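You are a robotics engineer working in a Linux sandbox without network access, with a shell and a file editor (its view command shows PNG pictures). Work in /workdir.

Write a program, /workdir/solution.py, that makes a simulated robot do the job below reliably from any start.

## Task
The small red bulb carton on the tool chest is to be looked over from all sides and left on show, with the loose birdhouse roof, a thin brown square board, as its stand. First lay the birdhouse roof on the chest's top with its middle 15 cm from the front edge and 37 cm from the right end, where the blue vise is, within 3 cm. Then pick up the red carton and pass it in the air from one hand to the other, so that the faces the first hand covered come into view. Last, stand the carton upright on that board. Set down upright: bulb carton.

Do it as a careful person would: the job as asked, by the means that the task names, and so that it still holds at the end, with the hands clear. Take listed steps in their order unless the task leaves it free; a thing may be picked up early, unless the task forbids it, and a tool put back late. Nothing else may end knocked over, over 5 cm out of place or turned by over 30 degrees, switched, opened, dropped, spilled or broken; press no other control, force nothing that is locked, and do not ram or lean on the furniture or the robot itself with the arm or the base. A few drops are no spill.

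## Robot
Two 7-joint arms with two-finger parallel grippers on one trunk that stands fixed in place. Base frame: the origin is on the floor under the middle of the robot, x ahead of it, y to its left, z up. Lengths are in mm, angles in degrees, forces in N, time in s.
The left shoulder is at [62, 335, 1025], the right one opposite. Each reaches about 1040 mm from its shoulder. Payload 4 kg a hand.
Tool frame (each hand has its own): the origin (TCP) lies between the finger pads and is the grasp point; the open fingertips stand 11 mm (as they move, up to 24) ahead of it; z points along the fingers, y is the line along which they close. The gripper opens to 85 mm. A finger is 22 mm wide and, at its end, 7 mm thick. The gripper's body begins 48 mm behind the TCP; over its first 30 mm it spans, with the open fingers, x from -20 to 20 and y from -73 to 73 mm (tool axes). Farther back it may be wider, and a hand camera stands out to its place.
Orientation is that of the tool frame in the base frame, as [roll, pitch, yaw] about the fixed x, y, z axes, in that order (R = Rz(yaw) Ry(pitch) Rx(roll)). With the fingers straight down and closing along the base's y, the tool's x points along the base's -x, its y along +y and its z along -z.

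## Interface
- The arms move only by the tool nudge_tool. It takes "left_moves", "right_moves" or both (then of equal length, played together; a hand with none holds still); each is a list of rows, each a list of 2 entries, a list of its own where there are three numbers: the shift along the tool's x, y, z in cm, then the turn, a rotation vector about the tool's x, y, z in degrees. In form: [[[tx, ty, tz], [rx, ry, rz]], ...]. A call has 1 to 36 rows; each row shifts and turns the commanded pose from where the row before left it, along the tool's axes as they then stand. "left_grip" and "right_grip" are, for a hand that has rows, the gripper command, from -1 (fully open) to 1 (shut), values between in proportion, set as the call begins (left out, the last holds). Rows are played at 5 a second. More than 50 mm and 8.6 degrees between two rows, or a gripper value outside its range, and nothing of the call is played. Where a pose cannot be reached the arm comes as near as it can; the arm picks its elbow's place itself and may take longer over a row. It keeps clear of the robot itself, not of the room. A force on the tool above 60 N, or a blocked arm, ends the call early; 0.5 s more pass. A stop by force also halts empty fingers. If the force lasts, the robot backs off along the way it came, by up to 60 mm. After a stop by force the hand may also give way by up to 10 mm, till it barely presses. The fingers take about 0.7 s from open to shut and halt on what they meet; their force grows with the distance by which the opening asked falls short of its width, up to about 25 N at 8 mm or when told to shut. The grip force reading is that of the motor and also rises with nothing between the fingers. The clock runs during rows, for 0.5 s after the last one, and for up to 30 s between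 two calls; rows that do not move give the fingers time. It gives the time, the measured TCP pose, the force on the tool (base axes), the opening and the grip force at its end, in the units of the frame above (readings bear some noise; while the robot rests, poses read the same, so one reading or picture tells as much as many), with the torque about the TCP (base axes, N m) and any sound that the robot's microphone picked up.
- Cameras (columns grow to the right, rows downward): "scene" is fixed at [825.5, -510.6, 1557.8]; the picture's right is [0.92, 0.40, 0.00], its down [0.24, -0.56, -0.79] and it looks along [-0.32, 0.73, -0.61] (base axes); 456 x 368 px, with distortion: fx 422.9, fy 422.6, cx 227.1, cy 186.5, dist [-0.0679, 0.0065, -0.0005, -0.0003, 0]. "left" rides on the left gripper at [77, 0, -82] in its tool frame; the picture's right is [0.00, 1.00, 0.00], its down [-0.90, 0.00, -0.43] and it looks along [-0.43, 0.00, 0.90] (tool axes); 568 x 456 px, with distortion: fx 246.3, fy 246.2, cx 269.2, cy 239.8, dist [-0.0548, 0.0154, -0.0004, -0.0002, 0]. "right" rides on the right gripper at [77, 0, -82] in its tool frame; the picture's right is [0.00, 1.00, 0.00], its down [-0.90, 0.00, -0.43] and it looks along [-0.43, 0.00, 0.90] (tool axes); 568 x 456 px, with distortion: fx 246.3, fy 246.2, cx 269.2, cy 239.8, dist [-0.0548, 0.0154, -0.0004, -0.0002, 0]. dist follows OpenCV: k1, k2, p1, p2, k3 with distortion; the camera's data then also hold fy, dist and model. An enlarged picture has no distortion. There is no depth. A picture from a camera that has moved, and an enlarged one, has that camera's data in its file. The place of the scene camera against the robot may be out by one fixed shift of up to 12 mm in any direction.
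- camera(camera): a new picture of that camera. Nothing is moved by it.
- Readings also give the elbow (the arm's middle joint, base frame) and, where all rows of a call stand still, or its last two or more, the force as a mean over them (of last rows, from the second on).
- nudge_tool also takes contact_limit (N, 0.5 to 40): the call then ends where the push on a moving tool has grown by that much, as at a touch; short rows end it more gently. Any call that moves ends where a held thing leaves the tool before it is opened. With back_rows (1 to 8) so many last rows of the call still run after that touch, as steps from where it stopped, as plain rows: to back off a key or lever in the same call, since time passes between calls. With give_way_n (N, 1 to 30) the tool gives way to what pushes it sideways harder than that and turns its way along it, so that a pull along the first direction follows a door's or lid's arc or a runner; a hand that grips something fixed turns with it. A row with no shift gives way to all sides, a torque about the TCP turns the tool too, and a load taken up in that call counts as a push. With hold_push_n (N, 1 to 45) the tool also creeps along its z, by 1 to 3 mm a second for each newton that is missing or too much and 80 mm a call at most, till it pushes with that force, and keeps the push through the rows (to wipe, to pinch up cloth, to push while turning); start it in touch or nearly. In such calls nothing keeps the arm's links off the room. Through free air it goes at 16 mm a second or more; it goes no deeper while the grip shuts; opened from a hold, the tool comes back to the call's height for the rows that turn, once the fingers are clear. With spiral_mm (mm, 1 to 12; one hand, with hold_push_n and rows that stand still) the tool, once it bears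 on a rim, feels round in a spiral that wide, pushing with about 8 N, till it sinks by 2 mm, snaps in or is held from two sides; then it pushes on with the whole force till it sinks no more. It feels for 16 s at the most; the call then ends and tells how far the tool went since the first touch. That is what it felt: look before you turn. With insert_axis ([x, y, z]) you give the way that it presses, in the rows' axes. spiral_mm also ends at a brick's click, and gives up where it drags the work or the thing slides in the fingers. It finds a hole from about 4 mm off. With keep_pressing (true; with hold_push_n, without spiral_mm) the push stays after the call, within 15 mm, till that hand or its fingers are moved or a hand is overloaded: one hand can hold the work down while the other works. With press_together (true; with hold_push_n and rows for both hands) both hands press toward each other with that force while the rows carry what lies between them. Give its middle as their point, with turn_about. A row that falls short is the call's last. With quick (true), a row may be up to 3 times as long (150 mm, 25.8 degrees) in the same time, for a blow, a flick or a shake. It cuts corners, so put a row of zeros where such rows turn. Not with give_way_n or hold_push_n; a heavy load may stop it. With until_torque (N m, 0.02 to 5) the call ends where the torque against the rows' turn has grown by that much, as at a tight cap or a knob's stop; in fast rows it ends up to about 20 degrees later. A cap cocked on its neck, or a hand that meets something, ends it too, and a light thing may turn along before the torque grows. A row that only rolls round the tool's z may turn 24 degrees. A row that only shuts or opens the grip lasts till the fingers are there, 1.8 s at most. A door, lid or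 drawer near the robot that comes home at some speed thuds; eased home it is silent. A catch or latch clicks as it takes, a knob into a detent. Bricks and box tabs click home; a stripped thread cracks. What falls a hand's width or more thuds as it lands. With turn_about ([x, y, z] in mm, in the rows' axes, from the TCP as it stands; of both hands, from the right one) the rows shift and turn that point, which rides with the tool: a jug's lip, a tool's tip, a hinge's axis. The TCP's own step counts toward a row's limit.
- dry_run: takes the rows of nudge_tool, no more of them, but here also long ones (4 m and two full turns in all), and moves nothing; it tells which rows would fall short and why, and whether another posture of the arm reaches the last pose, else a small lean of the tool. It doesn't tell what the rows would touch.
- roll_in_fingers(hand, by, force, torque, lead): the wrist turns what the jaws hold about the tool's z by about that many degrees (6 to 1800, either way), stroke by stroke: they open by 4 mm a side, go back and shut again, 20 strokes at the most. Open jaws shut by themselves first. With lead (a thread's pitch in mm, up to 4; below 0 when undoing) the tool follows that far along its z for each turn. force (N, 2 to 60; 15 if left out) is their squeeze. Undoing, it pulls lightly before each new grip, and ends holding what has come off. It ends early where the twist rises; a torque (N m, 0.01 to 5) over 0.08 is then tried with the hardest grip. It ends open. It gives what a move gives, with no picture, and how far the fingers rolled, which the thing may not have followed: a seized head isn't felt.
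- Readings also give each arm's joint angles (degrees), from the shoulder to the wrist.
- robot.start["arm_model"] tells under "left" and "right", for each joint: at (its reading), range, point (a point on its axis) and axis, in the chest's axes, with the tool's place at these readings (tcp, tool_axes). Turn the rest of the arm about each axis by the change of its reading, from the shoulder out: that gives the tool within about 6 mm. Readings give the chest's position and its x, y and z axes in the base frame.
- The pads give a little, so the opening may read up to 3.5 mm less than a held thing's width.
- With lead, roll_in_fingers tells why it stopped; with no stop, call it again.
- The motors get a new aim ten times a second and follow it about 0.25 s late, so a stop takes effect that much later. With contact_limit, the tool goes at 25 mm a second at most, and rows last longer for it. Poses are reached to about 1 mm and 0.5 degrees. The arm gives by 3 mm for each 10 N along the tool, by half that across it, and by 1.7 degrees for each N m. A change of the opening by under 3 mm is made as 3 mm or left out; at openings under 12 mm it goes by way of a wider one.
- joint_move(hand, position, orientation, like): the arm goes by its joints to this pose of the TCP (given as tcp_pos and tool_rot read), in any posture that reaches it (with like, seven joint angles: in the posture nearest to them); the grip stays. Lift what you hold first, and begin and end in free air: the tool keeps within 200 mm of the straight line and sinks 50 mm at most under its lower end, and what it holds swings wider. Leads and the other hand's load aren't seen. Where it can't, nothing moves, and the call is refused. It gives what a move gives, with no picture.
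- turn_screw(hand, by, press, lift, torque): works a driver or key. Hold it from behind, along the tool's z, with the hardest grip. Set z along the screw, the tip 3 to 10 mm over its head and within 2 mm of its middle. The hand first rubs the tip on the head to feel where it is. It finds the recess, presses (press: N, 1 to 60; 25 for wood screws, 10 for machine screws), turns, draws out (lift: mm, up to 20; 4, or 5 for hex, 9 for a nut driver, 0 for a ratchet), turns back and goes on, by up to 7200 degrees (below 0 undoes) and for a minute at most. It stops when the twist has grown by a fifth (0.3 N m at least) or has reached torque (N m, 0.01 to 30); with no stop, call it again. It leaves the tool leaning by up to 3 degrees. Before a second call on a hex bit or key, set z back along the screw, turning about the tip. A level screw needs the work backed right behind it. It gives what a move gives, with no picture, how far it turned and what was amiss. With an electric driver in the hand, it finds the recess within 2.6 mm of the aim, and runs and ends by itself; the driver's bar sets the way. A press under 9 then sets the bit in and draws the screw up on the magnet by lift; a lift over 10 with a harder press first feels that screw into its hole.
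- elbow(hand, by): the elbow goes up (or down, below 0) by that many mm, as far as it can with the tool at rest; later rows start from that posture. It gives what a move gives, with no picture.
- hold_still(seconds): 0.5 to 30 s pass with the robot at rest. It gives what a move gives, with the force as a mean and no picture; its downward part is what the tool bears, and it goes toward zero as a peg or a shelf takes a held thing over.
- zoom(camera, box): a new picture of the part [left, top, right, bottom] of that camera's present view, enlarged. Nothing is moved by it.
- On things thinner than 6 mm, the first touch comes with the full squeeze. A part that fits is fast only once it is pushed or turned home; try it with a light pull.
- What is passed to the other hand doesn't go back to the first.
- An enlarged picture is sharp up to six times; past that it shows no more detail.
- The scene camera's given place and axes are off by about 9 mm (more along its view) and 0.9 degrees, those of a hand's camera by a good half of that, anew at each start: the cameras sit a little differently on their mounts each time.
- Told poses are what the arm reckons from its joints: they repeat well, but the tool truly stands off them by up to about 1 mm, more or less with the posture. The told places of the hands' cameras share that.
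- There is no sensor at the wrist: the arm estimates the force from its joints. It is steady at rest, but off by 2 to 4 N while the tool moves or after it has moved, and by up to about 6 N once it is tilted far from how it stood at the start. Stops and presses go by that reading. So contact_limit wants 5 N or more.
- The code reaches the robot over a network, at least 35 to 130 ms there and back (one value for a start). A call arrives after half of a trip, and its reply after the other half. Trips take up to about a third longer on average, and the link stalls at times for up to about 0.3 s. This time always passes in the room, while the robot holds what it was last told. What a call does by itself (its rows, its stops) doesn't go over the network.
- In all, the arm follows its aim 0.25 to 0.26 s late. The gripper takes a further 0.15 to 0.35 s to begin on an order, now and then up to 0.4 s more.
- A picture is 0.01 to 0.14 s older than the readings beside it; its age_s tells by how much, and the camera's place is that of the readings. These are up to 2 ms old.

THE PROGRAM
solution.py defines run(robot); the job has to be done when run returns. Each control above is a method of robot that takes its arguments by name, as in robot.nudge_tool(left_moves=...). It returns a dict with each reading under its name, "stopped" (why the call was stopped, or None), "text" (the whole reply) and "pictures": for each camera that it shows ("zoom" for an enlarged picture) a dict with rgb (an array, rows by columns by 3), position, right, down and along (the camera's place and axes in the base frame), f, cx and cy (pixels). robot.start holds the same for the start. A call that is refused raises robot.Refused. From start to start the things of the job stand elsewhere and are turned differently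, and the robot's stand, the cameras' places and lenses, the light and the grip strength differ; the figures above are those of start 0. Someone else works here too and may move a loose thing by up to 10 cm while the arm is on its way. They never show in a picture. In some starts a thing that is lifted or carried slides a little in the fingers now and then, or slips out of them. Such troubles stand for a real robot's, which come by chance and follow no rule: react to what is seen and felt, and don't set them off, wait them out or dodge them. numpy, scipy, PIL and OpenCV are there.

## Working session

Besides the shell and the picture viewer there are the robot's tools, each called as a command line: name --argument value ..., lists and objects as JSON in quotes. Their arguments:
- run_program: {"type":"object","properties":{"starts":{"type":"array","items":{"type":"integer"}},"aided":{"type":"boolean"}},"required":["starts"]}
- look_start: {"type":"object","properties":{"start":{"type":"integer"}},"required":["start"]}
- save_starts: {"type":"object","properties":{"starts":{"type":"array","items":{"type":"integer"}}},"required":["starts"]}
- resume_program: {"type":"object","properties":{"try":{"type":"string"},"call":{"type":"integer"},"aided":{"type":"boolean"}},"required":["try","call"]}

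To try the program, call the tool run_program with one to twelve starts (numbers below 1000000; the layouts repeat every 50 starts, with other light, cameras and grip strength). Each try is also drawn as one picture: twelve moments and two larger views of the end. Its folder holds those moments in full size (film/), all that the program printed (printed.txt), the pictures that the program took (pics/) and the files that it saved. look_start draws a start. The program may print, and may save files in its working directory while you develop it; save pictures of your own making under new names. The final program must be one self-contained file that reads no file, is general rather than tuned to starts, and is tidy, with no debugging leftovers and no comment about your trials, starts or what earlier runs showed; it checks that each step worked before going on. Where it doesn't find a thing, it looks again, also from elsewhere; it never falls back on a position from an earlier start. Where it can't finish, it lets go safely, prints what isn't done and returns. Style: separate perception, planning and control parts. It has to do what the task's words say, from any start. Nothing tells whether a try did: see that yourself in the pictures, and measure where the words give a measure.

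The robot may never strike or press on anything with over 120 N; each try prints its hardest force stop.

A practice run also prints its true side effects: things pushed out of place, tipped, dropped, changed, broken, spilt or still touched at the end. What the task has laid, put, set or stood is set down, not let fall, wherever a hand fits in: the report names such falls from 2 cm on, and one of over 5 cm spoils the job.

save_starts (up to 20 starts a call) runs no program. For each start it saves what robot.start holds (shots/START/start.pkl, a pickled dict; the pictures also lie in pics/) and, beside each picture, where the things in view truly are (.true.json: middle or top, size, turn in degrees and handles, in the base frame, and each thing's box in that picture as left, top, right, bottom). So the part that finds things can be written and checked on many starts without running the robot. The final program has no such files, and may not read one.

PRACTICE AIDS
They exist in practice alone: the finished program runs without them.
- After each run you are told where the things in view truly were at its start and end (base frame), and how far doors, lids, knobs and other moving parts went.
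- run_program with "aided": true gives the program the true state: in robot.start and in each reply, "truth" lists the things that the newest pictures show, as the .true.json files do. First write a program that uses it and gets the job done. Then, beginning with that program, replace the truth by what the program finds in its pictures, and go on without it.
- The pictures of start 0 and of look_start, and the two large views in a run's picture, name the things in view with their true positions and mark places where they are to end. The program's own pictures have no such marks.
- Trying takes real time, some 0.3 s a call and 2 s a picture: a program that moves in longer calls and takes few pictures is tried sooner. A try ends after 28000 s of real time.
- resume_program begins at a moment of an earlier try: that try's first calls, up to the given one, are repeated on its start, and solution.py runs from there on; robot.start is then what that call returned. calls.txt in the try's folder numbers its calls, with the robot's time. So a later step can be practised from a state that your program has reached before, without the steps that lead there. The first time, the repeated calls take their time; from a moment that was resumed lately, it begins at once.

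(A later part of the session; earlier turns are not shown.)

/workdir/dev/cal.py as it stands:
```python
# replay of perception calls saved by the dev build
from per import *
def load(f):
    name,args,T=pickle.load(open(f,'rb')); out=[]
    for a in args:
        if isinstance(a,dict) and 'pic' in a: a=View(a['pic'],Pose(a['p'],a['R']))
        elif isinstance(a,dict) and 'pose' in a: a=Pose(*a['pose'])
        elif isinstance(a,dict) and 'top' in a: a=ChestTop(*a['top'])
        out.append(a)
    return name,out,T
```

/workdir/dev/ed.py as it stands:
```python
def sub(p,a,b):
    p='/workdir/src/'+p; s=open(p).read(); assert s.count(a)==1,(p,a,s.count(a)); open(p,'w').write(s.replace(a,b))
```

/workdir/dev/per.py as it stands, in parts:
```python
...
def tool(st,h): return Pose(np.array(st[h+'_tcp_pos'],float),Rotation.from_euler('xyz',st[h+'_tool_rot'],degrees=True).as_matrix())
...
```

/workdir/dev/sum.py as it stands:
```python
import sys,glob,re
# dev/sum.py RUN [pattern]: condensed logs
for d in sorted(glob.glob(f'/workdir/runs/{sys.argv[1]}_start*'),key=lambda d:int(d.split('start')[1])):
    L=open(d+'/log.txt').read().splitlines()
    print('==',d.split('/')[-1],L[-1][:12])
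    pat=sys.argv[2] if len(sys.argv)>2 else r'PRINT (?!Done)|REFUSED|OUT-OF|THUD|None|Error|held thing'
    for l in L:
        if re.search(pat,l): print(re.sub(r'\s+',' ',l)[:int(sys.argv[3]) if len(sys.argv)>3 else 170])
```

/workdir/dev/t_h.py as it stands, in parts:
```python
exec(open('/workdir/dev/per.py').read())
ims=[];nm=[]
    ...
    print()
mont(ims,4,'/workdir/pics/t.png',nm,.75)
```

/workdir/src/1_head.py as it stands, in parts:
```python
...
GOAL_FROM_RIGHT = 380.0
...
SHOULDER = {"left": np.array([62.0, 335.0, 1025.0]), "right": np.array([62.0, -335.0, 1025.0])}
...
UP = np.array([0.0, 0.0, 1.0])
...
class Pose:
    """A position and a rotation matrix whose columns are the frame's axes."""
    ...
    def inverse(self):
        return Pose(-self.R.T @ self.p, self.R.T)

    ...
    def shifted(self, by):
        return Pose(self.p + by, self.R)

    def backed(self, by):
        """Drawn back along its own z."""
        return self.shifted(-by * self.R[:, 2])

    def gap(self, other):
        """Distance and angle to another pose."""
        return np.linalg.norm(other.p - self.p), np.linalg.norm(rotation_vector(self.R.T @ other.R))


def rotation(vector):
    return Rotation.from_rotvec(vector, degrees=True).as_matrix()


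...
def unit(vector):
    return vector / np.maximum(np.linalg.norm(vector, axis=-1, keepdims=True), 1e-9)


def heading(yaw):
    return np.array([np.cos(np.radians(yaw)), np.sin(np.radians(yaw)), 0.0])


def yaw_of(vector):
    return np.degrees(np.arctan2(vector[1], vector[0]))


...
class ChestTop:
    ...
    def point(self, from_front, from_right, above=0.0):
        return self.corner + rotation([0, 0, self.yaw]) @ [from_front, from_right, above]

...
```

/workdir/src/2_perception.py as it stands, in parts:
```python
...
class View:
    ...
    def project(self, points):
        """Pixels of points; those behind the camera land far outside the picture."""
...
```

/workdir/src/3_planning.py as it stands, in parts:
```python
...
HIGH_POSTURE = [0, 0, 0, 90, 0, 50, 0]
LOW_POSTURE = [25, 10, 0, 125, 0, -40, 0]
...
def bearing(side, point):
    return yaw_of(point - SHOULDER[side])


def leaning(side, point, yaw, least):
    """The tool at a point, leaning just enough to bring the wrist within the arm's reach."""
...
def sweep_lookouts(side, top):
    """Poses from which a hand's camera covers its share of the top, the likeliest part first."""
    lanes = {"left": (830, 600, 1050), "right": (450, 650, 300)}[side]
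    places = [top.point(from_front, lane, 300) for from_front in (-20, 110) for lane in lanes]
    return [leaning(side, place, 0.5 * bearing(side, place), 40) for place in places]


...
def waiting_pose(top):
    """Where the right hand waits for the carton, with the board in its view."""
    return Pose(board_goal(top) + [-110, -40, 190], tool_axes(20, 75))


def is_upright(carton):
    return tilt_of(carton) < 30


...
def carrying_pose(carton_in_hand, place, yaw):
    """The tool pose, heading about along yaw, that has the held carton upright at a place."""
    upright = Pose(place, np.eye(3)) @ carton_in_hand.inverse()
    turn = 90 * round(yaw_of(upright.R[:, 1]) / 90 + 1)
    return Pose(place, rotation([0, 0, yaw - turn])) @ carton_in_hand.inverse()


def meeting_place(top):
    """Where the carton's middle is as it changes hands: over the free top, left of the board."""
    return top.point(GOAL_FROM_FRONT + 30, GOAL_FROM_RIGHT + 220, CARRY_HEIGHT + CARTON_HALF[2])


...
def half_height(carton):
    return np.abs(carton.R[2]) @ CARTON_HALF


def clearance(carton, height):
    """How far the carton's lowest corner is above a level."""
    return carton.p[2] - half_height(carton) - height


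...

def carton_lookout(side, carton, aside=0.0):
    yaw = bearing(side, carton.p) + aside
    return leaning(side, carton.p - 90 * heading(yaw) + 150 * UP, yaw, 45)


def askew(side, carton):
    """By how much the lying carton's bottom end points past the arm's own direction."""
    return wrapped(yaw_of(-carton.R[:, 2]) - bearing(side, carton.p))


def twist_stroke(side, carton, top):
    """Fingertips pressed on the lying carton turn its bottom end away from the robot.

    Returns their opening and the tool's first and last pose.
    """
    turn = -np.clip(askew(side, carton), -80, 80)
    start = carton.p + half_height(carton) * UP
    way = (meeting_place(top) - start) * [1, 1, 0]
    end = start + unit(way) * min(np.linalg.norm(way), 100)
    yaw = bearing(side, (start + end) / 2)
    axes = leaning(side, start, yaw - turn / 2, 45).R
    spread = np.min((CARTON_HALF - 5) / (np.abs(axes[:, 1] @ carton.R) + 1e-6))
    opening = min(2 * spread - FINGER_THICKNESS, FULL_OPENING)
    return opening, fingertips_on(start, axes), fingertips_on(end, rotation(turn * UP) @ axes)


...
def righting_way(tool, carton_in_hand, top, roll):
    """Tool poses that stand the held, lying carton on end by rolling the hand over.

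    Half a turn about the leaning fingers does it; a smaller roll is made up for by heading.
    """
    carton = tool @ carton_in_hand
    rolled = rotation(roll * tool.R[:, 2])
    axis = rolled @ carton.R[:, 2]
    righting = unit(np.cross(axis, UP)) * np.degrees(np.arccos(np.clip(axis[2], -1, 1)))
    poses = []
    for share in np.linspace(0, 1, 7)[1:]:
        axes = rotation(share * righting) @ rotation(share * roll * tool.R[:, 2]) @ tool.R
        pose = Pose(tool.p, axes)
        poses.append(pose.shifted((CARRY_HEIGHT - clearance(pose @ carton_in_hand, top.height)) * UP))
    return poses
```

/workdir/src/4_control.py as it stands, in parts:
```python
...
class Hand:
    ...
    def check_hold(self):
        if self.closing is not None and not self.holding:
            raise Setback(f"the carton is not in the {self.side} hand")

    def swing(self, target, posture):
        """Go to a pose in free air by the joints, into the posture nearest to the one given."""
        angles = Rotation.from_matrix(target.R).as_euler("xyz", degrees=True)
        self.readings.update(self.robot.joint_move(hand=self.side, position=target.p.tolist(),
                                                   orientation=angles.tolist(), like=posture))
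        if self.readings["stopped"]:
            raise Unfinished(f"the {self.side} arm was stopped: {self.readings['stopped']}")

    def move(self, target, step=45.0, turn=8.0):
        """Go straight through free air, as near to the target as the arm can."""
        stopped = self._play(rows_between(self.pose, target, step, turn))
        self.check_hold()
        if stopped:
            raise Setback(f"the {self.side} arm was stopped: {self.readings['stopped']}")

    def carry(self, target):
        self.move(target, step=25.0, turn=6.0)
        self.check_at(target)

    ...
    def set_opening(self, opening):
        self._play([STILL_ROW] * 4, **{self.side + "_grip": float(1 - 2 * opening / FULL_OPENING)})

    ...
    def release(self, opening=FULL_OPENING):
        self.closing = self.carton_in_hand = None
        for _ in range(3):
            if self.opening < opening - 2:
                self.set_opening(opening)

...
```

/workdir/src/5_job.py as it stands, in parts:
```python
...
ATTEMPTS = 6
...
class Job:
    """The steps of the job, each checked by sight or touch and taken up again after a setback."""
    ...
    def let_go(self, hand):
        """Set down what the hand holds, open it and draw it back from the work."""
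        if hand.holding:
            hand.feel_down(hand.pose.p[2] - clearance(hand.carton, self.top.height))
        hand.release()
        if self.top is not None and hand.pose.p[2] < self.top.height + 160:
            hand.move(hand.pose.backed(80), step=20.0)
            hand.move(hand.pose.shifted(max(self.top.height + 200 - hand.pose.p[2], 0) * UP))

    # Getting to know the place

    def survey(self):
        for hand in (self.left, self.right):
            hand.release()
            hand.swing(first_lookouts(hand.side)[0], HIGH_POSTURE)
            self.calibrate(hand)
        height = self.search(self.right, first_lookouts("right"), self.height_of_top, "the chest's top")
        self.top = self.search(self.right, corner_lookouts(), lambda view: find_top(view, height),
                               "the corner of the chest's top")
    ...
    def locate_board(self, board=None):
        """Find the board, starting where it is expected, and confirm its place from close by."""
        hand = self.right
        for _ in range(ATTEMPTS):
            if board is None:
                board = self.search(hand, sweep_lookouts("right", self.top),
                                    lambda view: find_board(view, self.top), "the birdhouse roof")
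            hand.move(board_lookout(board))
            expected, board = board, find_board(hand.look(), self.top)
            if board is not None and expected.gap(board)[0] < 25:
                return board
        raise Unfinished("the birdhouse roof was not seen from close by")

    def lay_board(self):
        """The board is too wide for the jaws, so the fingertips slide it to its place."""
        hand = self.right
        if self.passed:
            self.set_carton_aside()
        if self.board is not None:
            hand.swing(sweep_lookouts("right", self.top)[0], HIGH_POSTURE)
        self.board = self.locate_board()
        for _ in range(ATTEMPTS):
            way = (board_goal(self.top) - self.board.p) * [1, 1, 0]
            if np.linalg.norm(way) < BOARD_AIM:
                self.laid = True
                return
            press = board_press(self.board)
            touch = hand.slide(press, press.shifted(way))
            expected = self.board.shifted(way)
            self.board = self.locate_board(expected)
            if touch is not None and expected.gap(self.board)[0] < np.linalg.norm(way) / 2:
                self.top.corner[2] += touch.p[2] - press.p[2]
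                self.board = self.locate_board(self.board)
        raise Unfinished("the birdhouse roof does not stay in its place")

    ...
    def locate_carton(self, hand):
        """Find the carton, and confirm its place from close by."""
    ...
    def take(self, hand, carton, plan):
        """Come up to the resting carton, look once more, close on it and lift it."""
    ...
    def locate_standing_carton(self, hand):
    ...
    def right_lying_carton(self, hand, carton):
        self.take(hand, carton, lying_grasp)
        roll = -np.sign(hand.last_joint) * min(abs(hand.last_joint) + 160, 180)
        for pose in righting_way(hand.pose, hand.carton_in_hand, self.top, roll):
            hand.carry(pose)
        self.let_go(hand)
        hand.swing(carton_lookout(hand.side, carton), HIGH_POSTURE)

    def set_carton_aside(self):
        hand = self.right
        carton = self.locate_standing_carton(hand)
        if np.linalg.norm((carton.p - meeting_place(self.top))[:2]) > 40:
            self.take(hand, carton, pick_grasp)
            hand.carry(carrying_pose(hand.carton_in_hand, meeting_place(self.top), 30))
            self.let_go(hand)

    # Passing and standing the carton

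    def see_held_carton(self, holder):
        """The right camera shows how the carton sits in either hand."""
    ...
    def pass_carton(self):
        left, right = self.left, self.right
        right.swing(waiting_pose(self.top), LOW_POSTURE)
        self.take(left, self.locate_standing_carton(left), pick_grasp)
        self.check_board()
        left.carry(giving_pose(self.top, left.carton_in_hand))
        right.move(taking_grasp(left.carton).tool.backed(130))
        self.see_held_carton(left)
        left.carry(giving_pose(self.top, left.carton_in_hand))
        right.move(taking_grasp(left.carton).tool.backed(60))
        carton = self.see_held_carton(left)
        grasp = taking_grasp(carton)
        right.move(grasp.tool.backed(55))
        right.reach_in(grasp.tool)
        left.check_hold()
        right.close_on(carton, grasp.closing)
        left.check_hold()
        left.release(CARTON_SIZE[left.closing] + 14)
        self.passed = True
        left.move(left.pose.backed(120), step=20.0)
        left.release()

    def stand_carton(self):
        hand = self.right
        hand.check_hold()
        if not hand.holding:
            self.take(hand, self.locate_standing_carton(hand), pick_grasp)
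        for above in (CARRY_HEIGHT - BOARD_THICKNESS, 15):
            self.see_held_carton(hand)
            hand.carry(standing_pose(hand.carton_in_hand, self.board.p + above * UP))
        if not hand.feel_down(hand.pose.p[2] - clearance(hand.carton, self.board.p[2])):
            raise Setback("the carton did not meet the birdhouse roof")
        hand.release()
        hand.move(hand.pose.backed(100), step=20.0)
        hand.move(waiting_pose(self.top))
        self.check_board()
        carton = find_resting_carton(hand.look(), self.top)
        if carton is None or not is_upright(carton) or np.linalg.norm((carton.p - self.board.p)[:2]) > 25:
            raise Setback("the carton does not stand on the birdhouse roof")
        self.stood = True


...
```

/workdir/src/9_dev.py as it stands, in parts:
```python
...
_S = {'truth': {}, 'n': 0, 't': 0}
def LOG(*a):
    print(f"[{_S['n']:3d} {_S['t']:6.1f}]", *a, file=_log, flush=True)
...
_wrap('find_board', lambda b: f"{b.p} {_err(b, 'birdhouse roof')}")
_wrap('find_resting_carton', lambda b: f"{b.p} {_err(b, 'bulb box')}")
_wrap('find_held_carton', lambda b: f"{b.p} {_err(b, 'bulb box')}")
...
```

View /workdir/runs/011_start1/film.png

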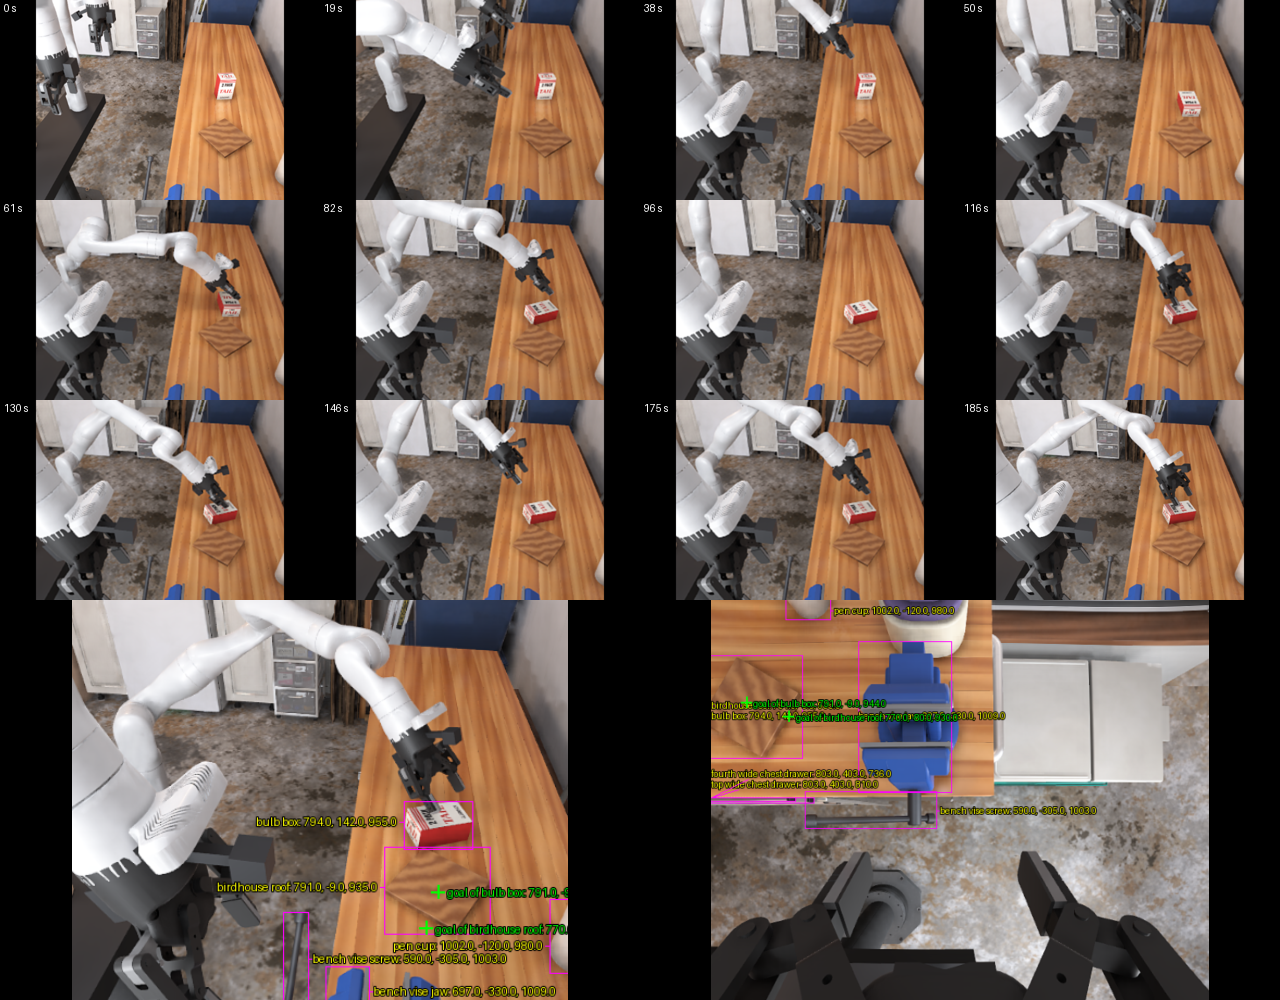

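```bash
cd /workdir
python3 - <<'EOF'
import sys; sys.path.insert(0,'/workdir/dev')
from ed import sub
P='3_planning.py'
sub(P,'''def carton_lookout(side, carton, aside=0.0):
    yaw = bearing(side, carton.p) + aside
    return leaning(side, carton.p - 90 * heading(yaw) + 150 * UP, yaw, 45)


''','')
sub(P,'''def is_upright(carton):''','''def carton_lookout(side, carton):
    yaw = bearing(side, carton.p)
    return leaning(side, carton.p - 90 * heading(yaw) + 160 * UP, yaw, 45)


def is_upright(carton):''')
sub(P,'''def twist_stroke(side, carton, top):
    """Fingertips pressed on the lying carton turn its bottom end away from the robot.

    Returns their opening and the tool's first and last pose.
    """
    turn = -np.clip(askew(side, carton), -80, 80)
    start = carton.p + half_height(carton) * UP
    way = (meeting_place(top) - start) * [1, 1, 0]
    end = start + unit(way) * min(np.linalg.norm(way), 100)
    yaw = bearing(side, (start + end) / 2)
    axes = leaning(side, start, yaw - turn / 2, 45).R
''','''def free_spots(top):
    """Two places on the free top that both hands reach well, the one nearer to the board first."""
    return [top.point(120, GOAL_FROM_RIGHT + 190), top.point(130, GOAL_FROM_RIGHT + 290)]


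def level_way(start, end, longest):
    way = (end - start) * [1, 1, 0]
    return unit(way) * min(np.linalg.norm(way), longest)


def twist_stroke(side, carton, top):
    """Fingertips pressed on the lying carton turn its bottom end away from the robot.

    It turns readily only while it slides, so it is drawn along as well.
    Returns the fingers' opening and the tool's first and last pose.
    """
    start = carton.p + half_height(carton) * UP
    end = start + level_way(start, max(free_spots(top), key=lambda spot: np.linalg.norm(spot - start)), 120)
    turn = -np.clip(askew(side, carton.shifted(end - start)), -60, 60)
    yaw = bearing(side, (start + end) / 2)
    farthest = max(start, end, key=lambda point: np.linalg.norm(point - SHOULDER[side]))
    axes = leaning(side, farthest, yaw - turn / 2, 45).R
''')
sub(P,'''    poses = []
    for share in np.linspace(0, 1, 7)[1:]:
        axes = rotation(share * righting) @ rotation(share * roll * tool.R[:, 2]) @ tool.R
        pose = Pose(tool.p, axes)
''','''    way = level_way(tool.p, free_spots(top)[0], 200)
    poses = []
    for share in np.linspace(0, 1, 7)[1:]:
        axes = rotation(share * righting) @ rotation(share * roll * tool.R[:, 2]) @ tool.R
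        pose = Pose(tool.p + share * way, axes)
''')
P='5_job.py'
sub(P,'''    # Getting to know the place
''','''    def change_posture(self, hand, target, posture):
        """Swing the arm into a posture well above everything on the top, then go to the target."""
        def raised(pose):
            return pose.shifted(max(self.top.height + 260 - pose.p[2], 0) * UP)

        hand.move(raised(hand.pose))
        hand.swing(raised(target), posture)
        hand.move(target)

    # Getting to know the place
''')
sub(P,'''        if self.board is not None:
            hand.swing(sweep_lookouts("right", self.top)[0], HIGH_POSTURE)
''','''        self.change_posture(hand, sweep_lookouts("right", self.top)[0], HIGH_POSTURE)
''')
sub(P,'''        for _ in range(ATTEMPTS):
            carton = self.locate_carton(hand)
''','''        for _ in range(ATTEMPTS + 2):
            self.change_posture(hand, sweep_lookouts(hand.side, self.top)[0], HIGH_POSTURE)
            carton = self.locate_carton(hand)
''')
sub(P,'''            hand.carry(pose)
        self.let_go(hand)
        hand.swing(carton_lookout(hand.side, carton), HIGH_POSTURE)

    def set_carton_aside(self):
        hand = self.right
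        carton = self.locate_standing_carton(hand)
        if np.linalg.norm((carton.p - meeting_place(self.top))[:2]) > 40:
            self.take(hand, carton, pick_grasp)
            hand.carry(carrying_pose(hand.carton_in_hand, meeting_place(self.top), 30))
            self.let_go(hand)
''','''            hand.carry(pose)
        self.let_go(hand)

    def pick_up(self, hand):
        carton = self.locate_standing_carton(hand)
        if hand is self.right:
            self.change_posture(hand, waiting_pose(self.top), LOW_POSTURE)
        self.take(hand, carton, pick_grasp)

    def set_carton_aside(self):
        hand = self.right
        self.pick_up(hand)
        hand.carry(carrying_pose(hand.carton_in_hand, meeting_place(self.top), 30))
        self.let_go(hand)
''')
sub(P,'''        right.swing(waiting_pose(self.top), LOW_POSTURE)
        self.take(left, self.locate_standing_carton(left), pick_grasp)
''','''        self.change_posture(right, waiting_pose(self.top), LOW_POSTURE)
        self.pick_up(left)
''')
sub(P,'''            self.take(hand, self.locate_standing_carton(hand), pick_grasp)
''','''            self.pick_up(hand)
''')
sub(P,'''        self.passed = True
        left.move(left.pose.backed(120), step=20.0)
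        left.release()
''','''        self.passed = True
        left.move(left.pose.backed(120), step=20.0)
        left.release()
        left.move(sweep_lookouts("left", self.top)[0])
''')
P='4_control.py'
sub(P,'''        """Go straight through free air, as near to the target as the arm can."""
''','''        """Go straight through free air, as near to the target as the arm can."""
        if max(self.pose.gap(target)) < 1:
            return
''')
EOF
cat > src/devtip.py <<'EOF'
# dev: drop the carton tilted once (left before / right after the handover), then let the job go on
_cb, _sc = Job.check_board, Job.stand_carton
def _tip(job, h, axis, ang):
    _S['tipped'] = True
    c = h.carton
    new = Pose(c.p, rotation(ang * axis) @ c.R)
    new = new.shifted((8 - clearance(new, job.top.height)) * UP)
    h.move(new @ h.carton_in_hand.inverse(), step=20, turn=5)
    h.set_opening(85); LOG('TIPPED')
    h.check_hold()
def _mode(): return MODES[int(_S['x0'])]
MODES = {822: ('R', 0, 48), 789: ('L', 0, -40), 813: ('R', 0, 48), 951: ('L', 1, 50), 972: ('R', 1, -45), 621: ('L', 1, -50)}
def cb(job):
    _S.setdefault('x0', _S['x00'])
    m = _mode()
    if m[0] == 'L' and not _S.get('tipped'):
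        h = job.left; y = yaw_of(h.pose.R[:, 1])
        _tip(job, h, heading(y + (180 if m[1] == 0 else 90)), m[2])
    _cb(job)
def sc(job):
    m = _mode()
    if m[0] == 'R' and not _S.get('tipped'):
        h = job.right; y = yaw_of(h.pose.R[:, 1])
        h.move(h.pose.shifted([-40, -30, 0]))
        _tip(job, h, heading(y + (180 if m[1] == 0 else 90)), m[2])
    _sc(job)
Job.check_board, Job.stand_carton = cb, sc
_run0 = _run
def _run(robot):
    _S['x00'] = _S['truth']['bulb box']['centre'][0]; _run0(robot)
EOF
dev/build.sh devtip
```

```text
1334 lines
```

run_program --starts '[1,4,6,2]' --aided true

```text
start 1: the program ran to its end; ended at 287 s after 172 calls; force stops 0; side effects: none; picture: runs/012_start1/film.png
truly, at the start (base frame, mm): birdhouse roof middle [814.0, 28.0, 935.0], turned 42.0 degrees; tool chest top top [855.0, 530.0, 930.0], turned -90.0 degrees; bulb box middle [822.0, 289.0, 985.0], turned 12.0 degrees; bench vise screw middle [590.0, -305.0, 1003.0], turned to 3780.0 degrees (shut 0.0, open 7200.0); bench vise jaw middle [697.0, -330.0, 1009.0], slid to 42.0 (shut 0.0, open 80.0)
truly, at the end (base frame, mm): birdhouse roof middle [768.0, -85.0, 935.0], turned 42.0 degrees; tool chest top top [855.0, 530.0, 930.0], turned -90.0 degrees; bulb box middle [770.0, -84.0, 996.0], turned -90.0 degrees; bench vise screw middle [590.0, -305.0, 1003.0], turned to 3780.0 degrees (shut 0.0, open 7200.0); bench vise jaw middle [697.0, -330.0, 1009.0], slid to 42.0 (shut 0.0, open 80.0); marker middle [990.0, -132.0, 1000.0], turned -58.0 degrees; pencil middle [990.0, -108.0, 1000.0], turned -33.0 degrees; pen cup middle [1002.0, -120.0, 980.0], turned 0.0 degrees; marker middle [1014.0, -132.0, 1000.0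], turned -46.0 degrees; marker middle [1014.0, -108.0, 1000.0], turned -87.0 degrees; yard tool battery middle [988.0, -345.0, 1074.0], turned 0.0 degrees; big battery charger middle [988.0, -345.0, 975.0], turned 0.0 degrees
truly, parts that move: bench vise screw turns from 0 (shut) to 7200 (open) degrees: 3780 at the start, 3780 to 3780 on the way, 3780 at the end; bench vise jaw slides from 0 (shut) to 80 (open) mm: 42 at the start, 42 to 42 on the way, 42 at the end; tool chest key turns from 0 (shut) to 90 (open) degrees: -0 at the start, -0 to -0 on the way, -0 at the end; top wide chest drawer slides from 0 (shut) to 340 (open) mm: 0 at the start, 0 to 0 on the way, 0 at the end; fourth wide chest drawer slides from 0 (shut) to 340 (open) mm: 0 at the start, 0 to 0 on the way, 0 at the end; third wide chest drawer slides from 0 (shut) to 340 (open) mm: 0 at the start, 0 to 0 on the way, 0 at the end; power station switch turns from 0 (shut) to 50 (open) degrees: 50 at the start, 50 to 50 on the way, 50 at the end
Trying again: the carton is not in the right hand.
Done: the carton stands on the birdhouse roof.

start 4: the program ran to its end; ended at 212 s after 130 calls; force stops 0; side effects: none; picture: runs/012_start4/film.png
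truly, at the start (base frame, mm): birdhouse roof middle [734.0, 149.0, 935.0], turned -32.0 degrees; tool chest top top [805.0, 530.0, 930.0], turned -90.0 degrees; bulb box middle [789.0, 466.0, 985.0], turned 14.0 degrees; bench vise screw middle [540.0, -305.0, 1003.0], turned to 3780.0 degrees (shut 0.0, open 7200.0); tool chest key middle [582.0, 400.0, 879.0], turned to -0.0 degrees (shut 0.0, open 90.0); bench vise jaw middle [647.0, -330.0, 1009.0], slid to 42.0 (shut 0.0, open 80.0)
truly, at the end (base frame, mm): birdhouse roof middle [724.0, -83.0, 935.0], turned -32.0 degrees; tool chest top top [805.0, 530.0, 930.0], turned -90.0 degrees; bulb box middle [722.0, -85.0, 996.0], turned 89.0 degrees; bench vise screw middle [540.0, -305.0, 1003.0], turned to 3780.0 degrees (shut 0.0, open 7200.0); bench vise jaw middle [647.0, -330.0, 1009.0], slid to 42.0 (shut 0.0, open 80.0); marker middle [903.0, -132.0, 1000.0], turned -38.0 degrees; pencil middle [903.0, -108.0, 1000.0], turned -36.0 degrees; marker middle [927.0, -132.0, 1000.0], turned -36.0 degrees; pen cup middle [915.0, -120.0, 980.0], turned 0.0 degrees; marker middle [927.0, -108.0, 1000.0], turned -25.0 degrees; yard tool battery middle [938.0, -345.0, 1074.0], turned 0.0 degrees; big battery charger middle [938.0, -345.0, 975.0], turned 0.0 degrees
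truly, parts that move: bench vise screw turns from 0 (shut) to 7200 (open) degrees: 3780 at the start, 3780 to 3780 on the way, 3780 at the end; tool chest key turns from 0 (shut) to 90 (open) degrees: -0 at the start, -0 to -0 on the way, -0 at the end; bench vise jaw slides from 0 (shut) to 80 (open) mm: 42 at the start, 42 to 42 on the way, 42 at the end; top wide chest drawer slides from 0 (shut) to 340 (open) mm: 0 at the start, 0 to 0 on the way, 0 at the end; fourth wide chest drawer slides from 0 (shut) to 340 (open) mm: 0 at the start, 0 to 0 on the way, 0 at the end; third wide chest drawer slides from 0 (shut) to 340 (open) mm: 0 at the start, 0 to 0 on the way, 0 at the end; power station switch turns from 0 (shut) to 50 (open) degrees: 50 at the start, 50 to 50 on the way, 50 at the end
Trying again: the carton is not in the left hand.
Done: the carton stands on the birdhouse roof.

start 6: the program ran to its end; ended at 404 s after 257 calls; force stops 0; side effects: bulb box tipped; picture: runs/012_start6/film.png
truly, at the start (base frame, mm): birdhouse roof middle [636.0, -44.0, 935.0], turned -9.0 degrees; bulb box middle [813.0, 364.0, 985.0], turned 89.0 degrees; bench vise screw middle [540.0, -305.0, 1003.0], turned to 3780.0 degrees (shut 0.0, open 7200.0); bench vise jaw middle [647.0, -330.0, 1009.0], slid to 42.0 (shut 0.0, open 80.0); tool chest key middle [582.0, 400.0, 879.0], turned to -0.0 degrees (shut 0.0, open 90.0)
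truly, at the end (base frame, mm): birdhouse roof middle [718.0, -84.0, 935.0], turned -9.0 degrees; tool chest top top [805.0, 530.0, 930.0], turned -90.0 degrees; bulb box middle [688.0, 103.0, 965.0], turned -171.0 degrees; bench vise screw middle [540.0, -305.0, 1003.0], turned to 3780.0 degrees (shut 0.0, open 7200.0); bench vise jaw middle [647.0, -330.0, 1009.0], slid to 42.0 (shut 0.0, open 80.0); pencil middle [973.0, -149.0, 1000.0], turned -41.0 degrees; marker middle [973.0, -173.0, 1000.0], turned -40.0 degrees; marker middle [997.0, -149.0, 1000.0], turned -35.0 degrees
truly, parts that move: bench vise screw turns from 0 (shut) to 7200 (open) degrees: 3780 at the start, 3780 to 3780 on the way, 3780 at the end; bench vise jaw slides from 0 (shut) to 80 (open) mm: 42 at the start, 42 to 42 on the way, 42 at the end; tool chest key turns from 0 (shut) to 90 (open) degrees: -0 at the start, -0 to -0 on the way, -0 at the end; top wide chest drawer slides from 0 (shut) to 340 (open) mm: 0 at the start, 0 to 0 on the way, 0 at the end; fourth wide chest drawer slides from 0 (shut) to 340 (open) mm: 0 at the start, 0 to 0 on the way, 0 at the end; third wide chest drawer slides from 0 (shut) to 340 (open) mm: 0 at the start, 0 to 0 on the way, 0 at the end; power station switch turns from 0 (shut) to 50 (open) degrees: 50 at the start, 50 to 50 on the way, 50 at the end
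Trying again: the carton is not in the right hand.
Trying again: the carton is not where it was seen.
Trying again: the carton is not where it was seen.
Trying again: the carton is not where it was seen.
Stopped: the fallen carton could not be stood up. Not done: standing the carton on the birdhouse roof.

start 2: the program ran to its end; ended at 230 s after 144 calls; force stops 0; side effects: none; picture: runs/012_start2/film.png
truly, at the start (base frame, mm): birdhouse roof middle [706.0, 119.0, 935.0], turned -16.0 degrees; tool chest top top [805.0, 480.0, 930.0], turned -90.0 degrees; bulb box middle [951.0, 419.0, 985.0], turned 150.0 degrees; bench vise screw middle [540.0, -355.0, 1003.0], turned to 3780.0 degrees (shut 0.0, open 7200.0); bench vise jaw middle [647.0, -380.0, 1009.0], slid to 42.0 (shut 0.0, open 80.0); tool chest key middle [582.0, 350.0, 879.0], turned to -0.0 degrees (shut 0.0, open 90.0)
truly, at the end (base frame, mm): birdhouse roof middle [724.0, -134.0, 935.0], turned -17.0 degrees; tool chest top top [805.0, 480.0, 930.0], turned -90.0 degrees; bulb box middle [725.0, -135.0, 996.0], turned -180.0 degrees; bench vise screw middle [540.0, -355.0, 1003.0], turned to 3780.0 degrees (shut 0.0, open 7200.0); bench vise jaw middle [647.0, -380.0, 1009.0], slid to 42.0 (shut 0.0, open 80.0); marker middle [973.0, -96.0, 1000.0], turned -38.0 degrees; yard tool battery middle [938.0, -395.0, 1074.0], turned 0.0 degrees; pencil middle [973.0, -72.0, 1000.0], turned -61.0 degrees; marker middle [997.0, -96.0, 1000.0], turned -58.0 degrees; pen cup middle [985.0, -84.0, 980.0], turned 0.0 degrees; marker middle [997.0, -72.0, 1000.0], turned -49.0 degrees; big battery charger middle [938.0, -395.0, 975.0], turned 0.0 degrees
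truly, parts that move: bench vise screw turns from 0 (shut) to 7200 (open) degrees: 3780 at the start, 3780 to 3780 on the way, 3780 at the end; bench vise jaw slides from 0 (shut) to 80 (open) mm: 42 at the start, 42 to 42 on the way, 42 at the end; tool chest key turns from 0 (shut) to 90 (open) degrees: -0 at the start, -0 to -0 on the way, -0 at the end; top wide chest drawer slides from 0 (shut) to 340 (open) mm: 0 at the start, 0 to 0 on the way, 0 at the end; fourth wide chest drawer slides from 0 (shut) to 340 (open) mm: 0 at the start, 0 to 0 on the way, 0 at the end; power station switch turns from 0 (shut) to 50 (open) degrees: 50 at the start, 50 to 50 on the way, 50 at the end
Trying again: the carton is not in the left hand.
Done: the carton stands on the birdhouse roof.
```

```bash
cd /workdir; for s in 6 1; do echo == $s; sed -n '/TIPPED/,$p' runs/012_start$s/log.txt | grep -E 'find_rest|hold_push|OUT-OF|PRINT|THUD' | tr -s ' ' | sed 's/F \[[^]]*\]//; s/find_resting_carton//; s/{.merit.: //; s/} [0-9.]*s//; s/tilt 90.0.90//; s/nudge r .. {.hold_push_n.: 8.0}//' | cut -c1-110 | head -36; done; python3 dev/sum.py 012 'OUT-OF|REFUSED|THUD'
```

```text
== 6
[ 68 103.3] PRINT Trying again: the carton is not in the right hand.
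[ 74 110.8] >  [723.9 109.2 971.5] err [-1.1 -3.8 6.5] yaw 10.0  top-> 40 h 70 1.47
[ 77 114.9] >  [725.9 110.1 968.7] err [ 0.9 -2.9 3.7] yaw 8.7  top-> 40 h 70 1.46
[ 83 128.1]  [ 696.9 202.4 1023.6] yaw 7 lean 45 op 38.0 0.3  j [ 56 55 17 41 20 52 -50] 
[ 86 132.8] nudge r 4 [ 697.8 199.8 1138.6] yaw 7 lean 45 op 85.2 0.1  j [ 50 62 17 2 12 81 -38] OUT-OF-REACH 
[ 89 137.8] >  [691.3 189.2 967.8] err [ 0.3 -2.8 2.8] yaw 5.2  top-> 9 h 70 1.34
[ 92 142.2] >  [692.4 190.4 967.5] err [ 1.4 -1.6 2.5] yaw -0.7  top-> -171 h 70 1.35
[ 98 153.4] nudge r 8 {'hold_push_n': 8.0} [ 689.6 100. 1023.6] yaw 50 lean 45 op 34.8 0.6  j [ 9 44 -37 72 20
[104 161.4] >  [687.1 103.5 969.4] err [ 0.1 -2.5 4.4] yaw 22.2  top-> -151 h 70 1.36
[107 165.7] >  [688.1 103.7 968.2] err [ 1.1 -2.3 3.2] yaw -22.1  top-> -151 h 70 1.46
[111 169.3] >  [688.8 104.8 966.5] err [ 1.8 -1.2 1.5] yaw 34.8  top-> 29 h 70 1.46
[111 169.3] PRINT Trying again: the carton is not where it was seen.
[117 176.3] >  [687.1 103.4 969.2] err [ 0.1 -2.6 4.2] yaw 31.1  top-> -151 h 70 1.37
[120 180.5] >  [687.9 103.7 968.5] err [ 0.9 -2.3 3.5] yaw -38.6  top-> -151 h 70 1.46
[124 184.3] >  [688.6 104.8 966.4] err [ 1.6 -1.2 1.4] yaw 6.4  top-> 29 h 70 1.46
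[124 184.3] PRINT Trying again: the carton is not where it was seen.
[130 191.0] >  [687.2 103.3 969.2] err [ 0.2 -2.7 4.2] yaw 20.8  top-> -151 h 70 1.38
[133 195.3] >  [688.1 103.8 968.1] err [ 1.1 -2.2 3.1] yaw -31.0  top-> -151 h 70 1.47
[137 199.1] >  [688.7 104.8 966.7] err [ 1.7 -1.2 1.7] yaw 31.7  top-> 29 h 70 1.46
[137 199.1] PRINT Trying again: the carton is not where it was seen.
[143 205.9] >  [687.1 103.3 969.3] err [ 0.1 -2.7 4.3] yaw 25.9  top-> -151 h 70 1.36
[146 210.1] >  [688. 103.8 968.4] err [ 1. -2.2 3.4] yaw -42.8  top-> 29 h 70 1.46
[152 222.9]  [ 700.1 196.3 1022.6] yaw 8 lean 45 op 45.2 2.5  j [ 56 54 22 42 14 51 -47] 
[155 227.6] nudge r 4 [ 698.1 198.2 1143.3] yaw 8 lean 45 op 84.8 0.0  j [ 50 62 18 2 10 81 -37] OUT-OF-REACH 
[158 232.6] >  [694. 189.5 969. ] err [-0. -3.5 4. ] yaw -8.9  top-> -18 h 70 1.45
[161 237.1] >  [695.9 191.1 967.6] err [ 1.9 -1.9 2.6] yaw -15.0 tilt 89.9/90 top-> -18 h 70 1.44
[166 248.5]  [ 690.2 99.2 1015.3] yaw 7 lean 45 op 85.6 1.2  j [ 55 42 21 69 19 34 -49] 
[171 254.2] >  [689.1 104.8 966.2] err [ 2.1 -1.2 1.2] yaw -40.4  top-> -71 h 70 1.39
[174 258.5] >  [689.2 104.2 967.1] err [ 2.2 -1.8 2.1] yaw -5.0  top-> -72 h 70 1.45
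[180 271.3]  [ 699.5 198.1 1023.2] yaw 8 lean 45 op 46.4 1.4  j [ 56 54 20 42 15 50 -48] 
[183 275.9] nudge r 4 [ 697.9 198.3 1143.6] yaw 8 lean 45 op 85.2 0.1  j [ 50 62 19 2 10 81 -37] OUT-OF-REACH 
[186 280.8] >  [691.9 190.7 966.7] err [ 0.9 -2.3 1.7] yaw 37.3 tilt 90.1/90 top-> 68 h 70 1.35
[189 285.1] >  [693. 191.5 965.9] err [ 2. -1.5 0.9] yaw -40.3 tilt 90.1/90 top-> 68 h 70 1.35
[194 296.6]  [ 689.4 100.1 1016.6] yaw 67 lean 45 op 74.8 1.3  j [ 0 55 -56 62 21 41 31] 
[200 305.3] >  [684.7 95.8 969.1] err [ 0.7 -2.2 4.1] yaw 13.5  top-> -64 h 70 1.46
[203 309.5] >  [685.7 96.6 967.3] err [ 1.7 -1.4 2.3] yaw 11.2  top-> -64 h 70 1.45
== 1
[ 69 110.4] PRINT Trying again: the carton is not in the right hand.
[ 72 113.8] nudge r 2 [ 724.4 73.3 1134.4] yaw 44 lean 30 op 85.3 0.0  j [ 28 60 -61 1 53 91 13] OUT-OF-REACH 
[ 75 118.4] >  [769.9 113. 962.4] err [-3.1 3. 7.4] yaw -0.0  top-> 39 h 50 1.41
[ 78 122.4] >  [771.7 113.1 958.7] err [-1.3 3.1 3.7] yaw 0.2  top-> 39 h 50 1.42
[ 83 134.8]  [748.3 203.2 999.7] yaw 65 lean 50 op 65.5 1.0  j [ 15 66 -55 39 26 42 29] 
[ 86 138.9] nudge r 4 [ 746.8 203.8 1130.3] yaw 65 lean 50 op 85.3 0.2  j [ 27 65 -53 4 24 70 34] OUT-OF-REACH
[ 89 143.8] >  [750.9 201. 960.3] err [-2.1 3. 5.3] yaw -0.0  top-> 91 h 50 1.33
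[ 92 148.8] >  [751.9 201.1 958.1] err [-1.1 3.1 3.1] yaw 0.1  top-> 91 h 50 1.36
[ 97 161.5]  [738.6 105.5 995.4] yaw 66 lean 50 op 85.3 0.9  j [ -1 63 -63 57 30 38 30] 
[102 168.6] >  [738.2 108.2 960.9] err [-1.8 3.2 5.9] yaw 0.2  top-> 148 h 50 1.42
[105 172.7] >  [739.3 107.9 958.1] err [-0.7 2.9 3.1] yaw 0.4  top-> 148 h 50 1.44
[110 184.5]  [747.6 203.3 999. ] yaw 66 lean 50 op 68.8 1.3  j [ 15 66 -54 39 25 42 30] 
[113 188.6] nudge r 4 [ 746.5 203.3 1129.4] yaw 66 lean 50 op 85.3 0.0  j [ 28 66 -53 1 23 72 35] OUT-OF-REACH
[116 193.5] >  [751. 198.2 958.9] err [-1. 3.2 3.9] yaw 1.0  top-> -151 h 50 1.34
[119 198.1] >  [751.6 197.8 957.9] err [-0.4 2.8 2.9] yaw 0.6  top-> -151 h 50 1.47
[123 203.2] >  [752.4 197.5 956.2] err [0.4 2.5 1.2] yaw 0.5  top-> -151 h 50 1.51
[143 244.1] >  [787.9 136.1 988.4] err [-2.1 3.1 3.4] yaw 0.6 tilt 0.1/0 1.44
[146 248.2] >  [788.8 135.6 988.4] err [-1.2 2.6 3.4] yaw 0.0 tilt 0.1/0 1.45
[153 261.3] >  [790.1 135. 986. ] err [0.1 2. 1. ] yaw -0.0 tilt 0.1/0 1.46
[172 286.7] >  [768.4 -81.5 998.5] err [-1.6 2.5 2.5] yaw 0.1 tilt 0.1/0 1.31
[172 286.7] PRINT Done: the carton stands on the birdhouse roof.
== 012_start1 [172  286.7]
[ 72 113.8] nudge r 2 [ 724.4 73.3 1134.4] yaw 44 lean 30 op 85.3 0.0 F [ 2.1 -1.8 0.4] j [ 28 60 -61 1 53 91 13] OUT-OF-REACH 
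[ 86 138.9] nudge r 4 [ 746.8 203.8 1130.3] yaw 65 lean 50 op 85.3 0.2 F [ 2. -1.1 2.6] j [ 27 65 -53 4 24 70 34] OUT-OF-REACH 
[113 188.6] nudge r 4 [ 746.5 203.3 1129.4] yaw 66 lean 50 op 85.3 0.0 F [0.9 0.2 1.6] j [ 28 66 -53 1 23 72 35] OUT-OF-REACH 
== 012_start2 [144  229.6]
== 012_start4 [130  211.6]
== 012_start6 [257  404.4]
[ 86 132.8] nudge r 4 [ 697.8 199.8 1138.6] yaw 7 lean 45 op 85.2 0.1 F [ 0.4 -0.2 0.1] j [ 50 62 17 2 12 81 -38] OUT-OF-REACH 
[155 227.6] nudge r 4 [ 698.1 198.2 1143.3] yaw 8 lean 45 op 84.8 0.0 F [ 1.1 -1.3 0.6] j [ 50 62 18 2 10 81 -37] OUT-OF-REACH 
[183 275.9] nudge r 4 [ 697.9 198.3 1143.6] yaw 8 lean 45 op 85.2 0.1 F [ 1.9 -0.3 -1.1] j [ 50 62 19 2 10 81 -37] OUT-OF-REACH 
[212 326.9] nudge r 4 [ 699.3 198.5 1143.1] yaw 7 lean 45 op 85.2 0.1 F [ 0.9 -2.4 0.3] j [ 50 61 24 2 5 81 -37] OUT-OF-REACH 
[241 378.1] nudge r 4 [ 697.4 198.6 1142.3] yaw 8 lean 45 op 85.2 0.1 F [ 1.6 -1.2 0.8] j [ 50 62 24 2 6 81 -37] OUT-OF-REACH 
```

```bash
cd /workdir; cat > /tmp/d.py <<'EOF'
import sys; sys.path.insert(0,'/workdir/dev')
from cal import *
ims=[]
for n in (77,92,107,111,161,174,189,203):
    _,(v,top),T=load(f'/workdir/runs/012_start6/c{n:03d}_find_resting_carton.pkl')
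    u,w=v.project(np.array([T['bulb box']['centre']],float))[0].astype(int)
    im=np.clip(v.rgb,0,255).astype(np.uint8); im=cv2.copyMakeBorder(im,120,120,120,120,0)[w+10:w+230,u+10:u+230]
    im=cv2.resize(im,(300,300),interpolation=cv2.INTER_CUBIC); cv2.putText(im,str(n),(5,20),0,.7,(0,0,255),2); ims.append(im)
cv2.imwrite('/workdir/pics/t.png',np.vstack([np.hstack(ims[:4]),np.hstack(ims[4:])])[...,::-1])
EOF
python3 /tmp/d.py
```

```text
(no output)
```

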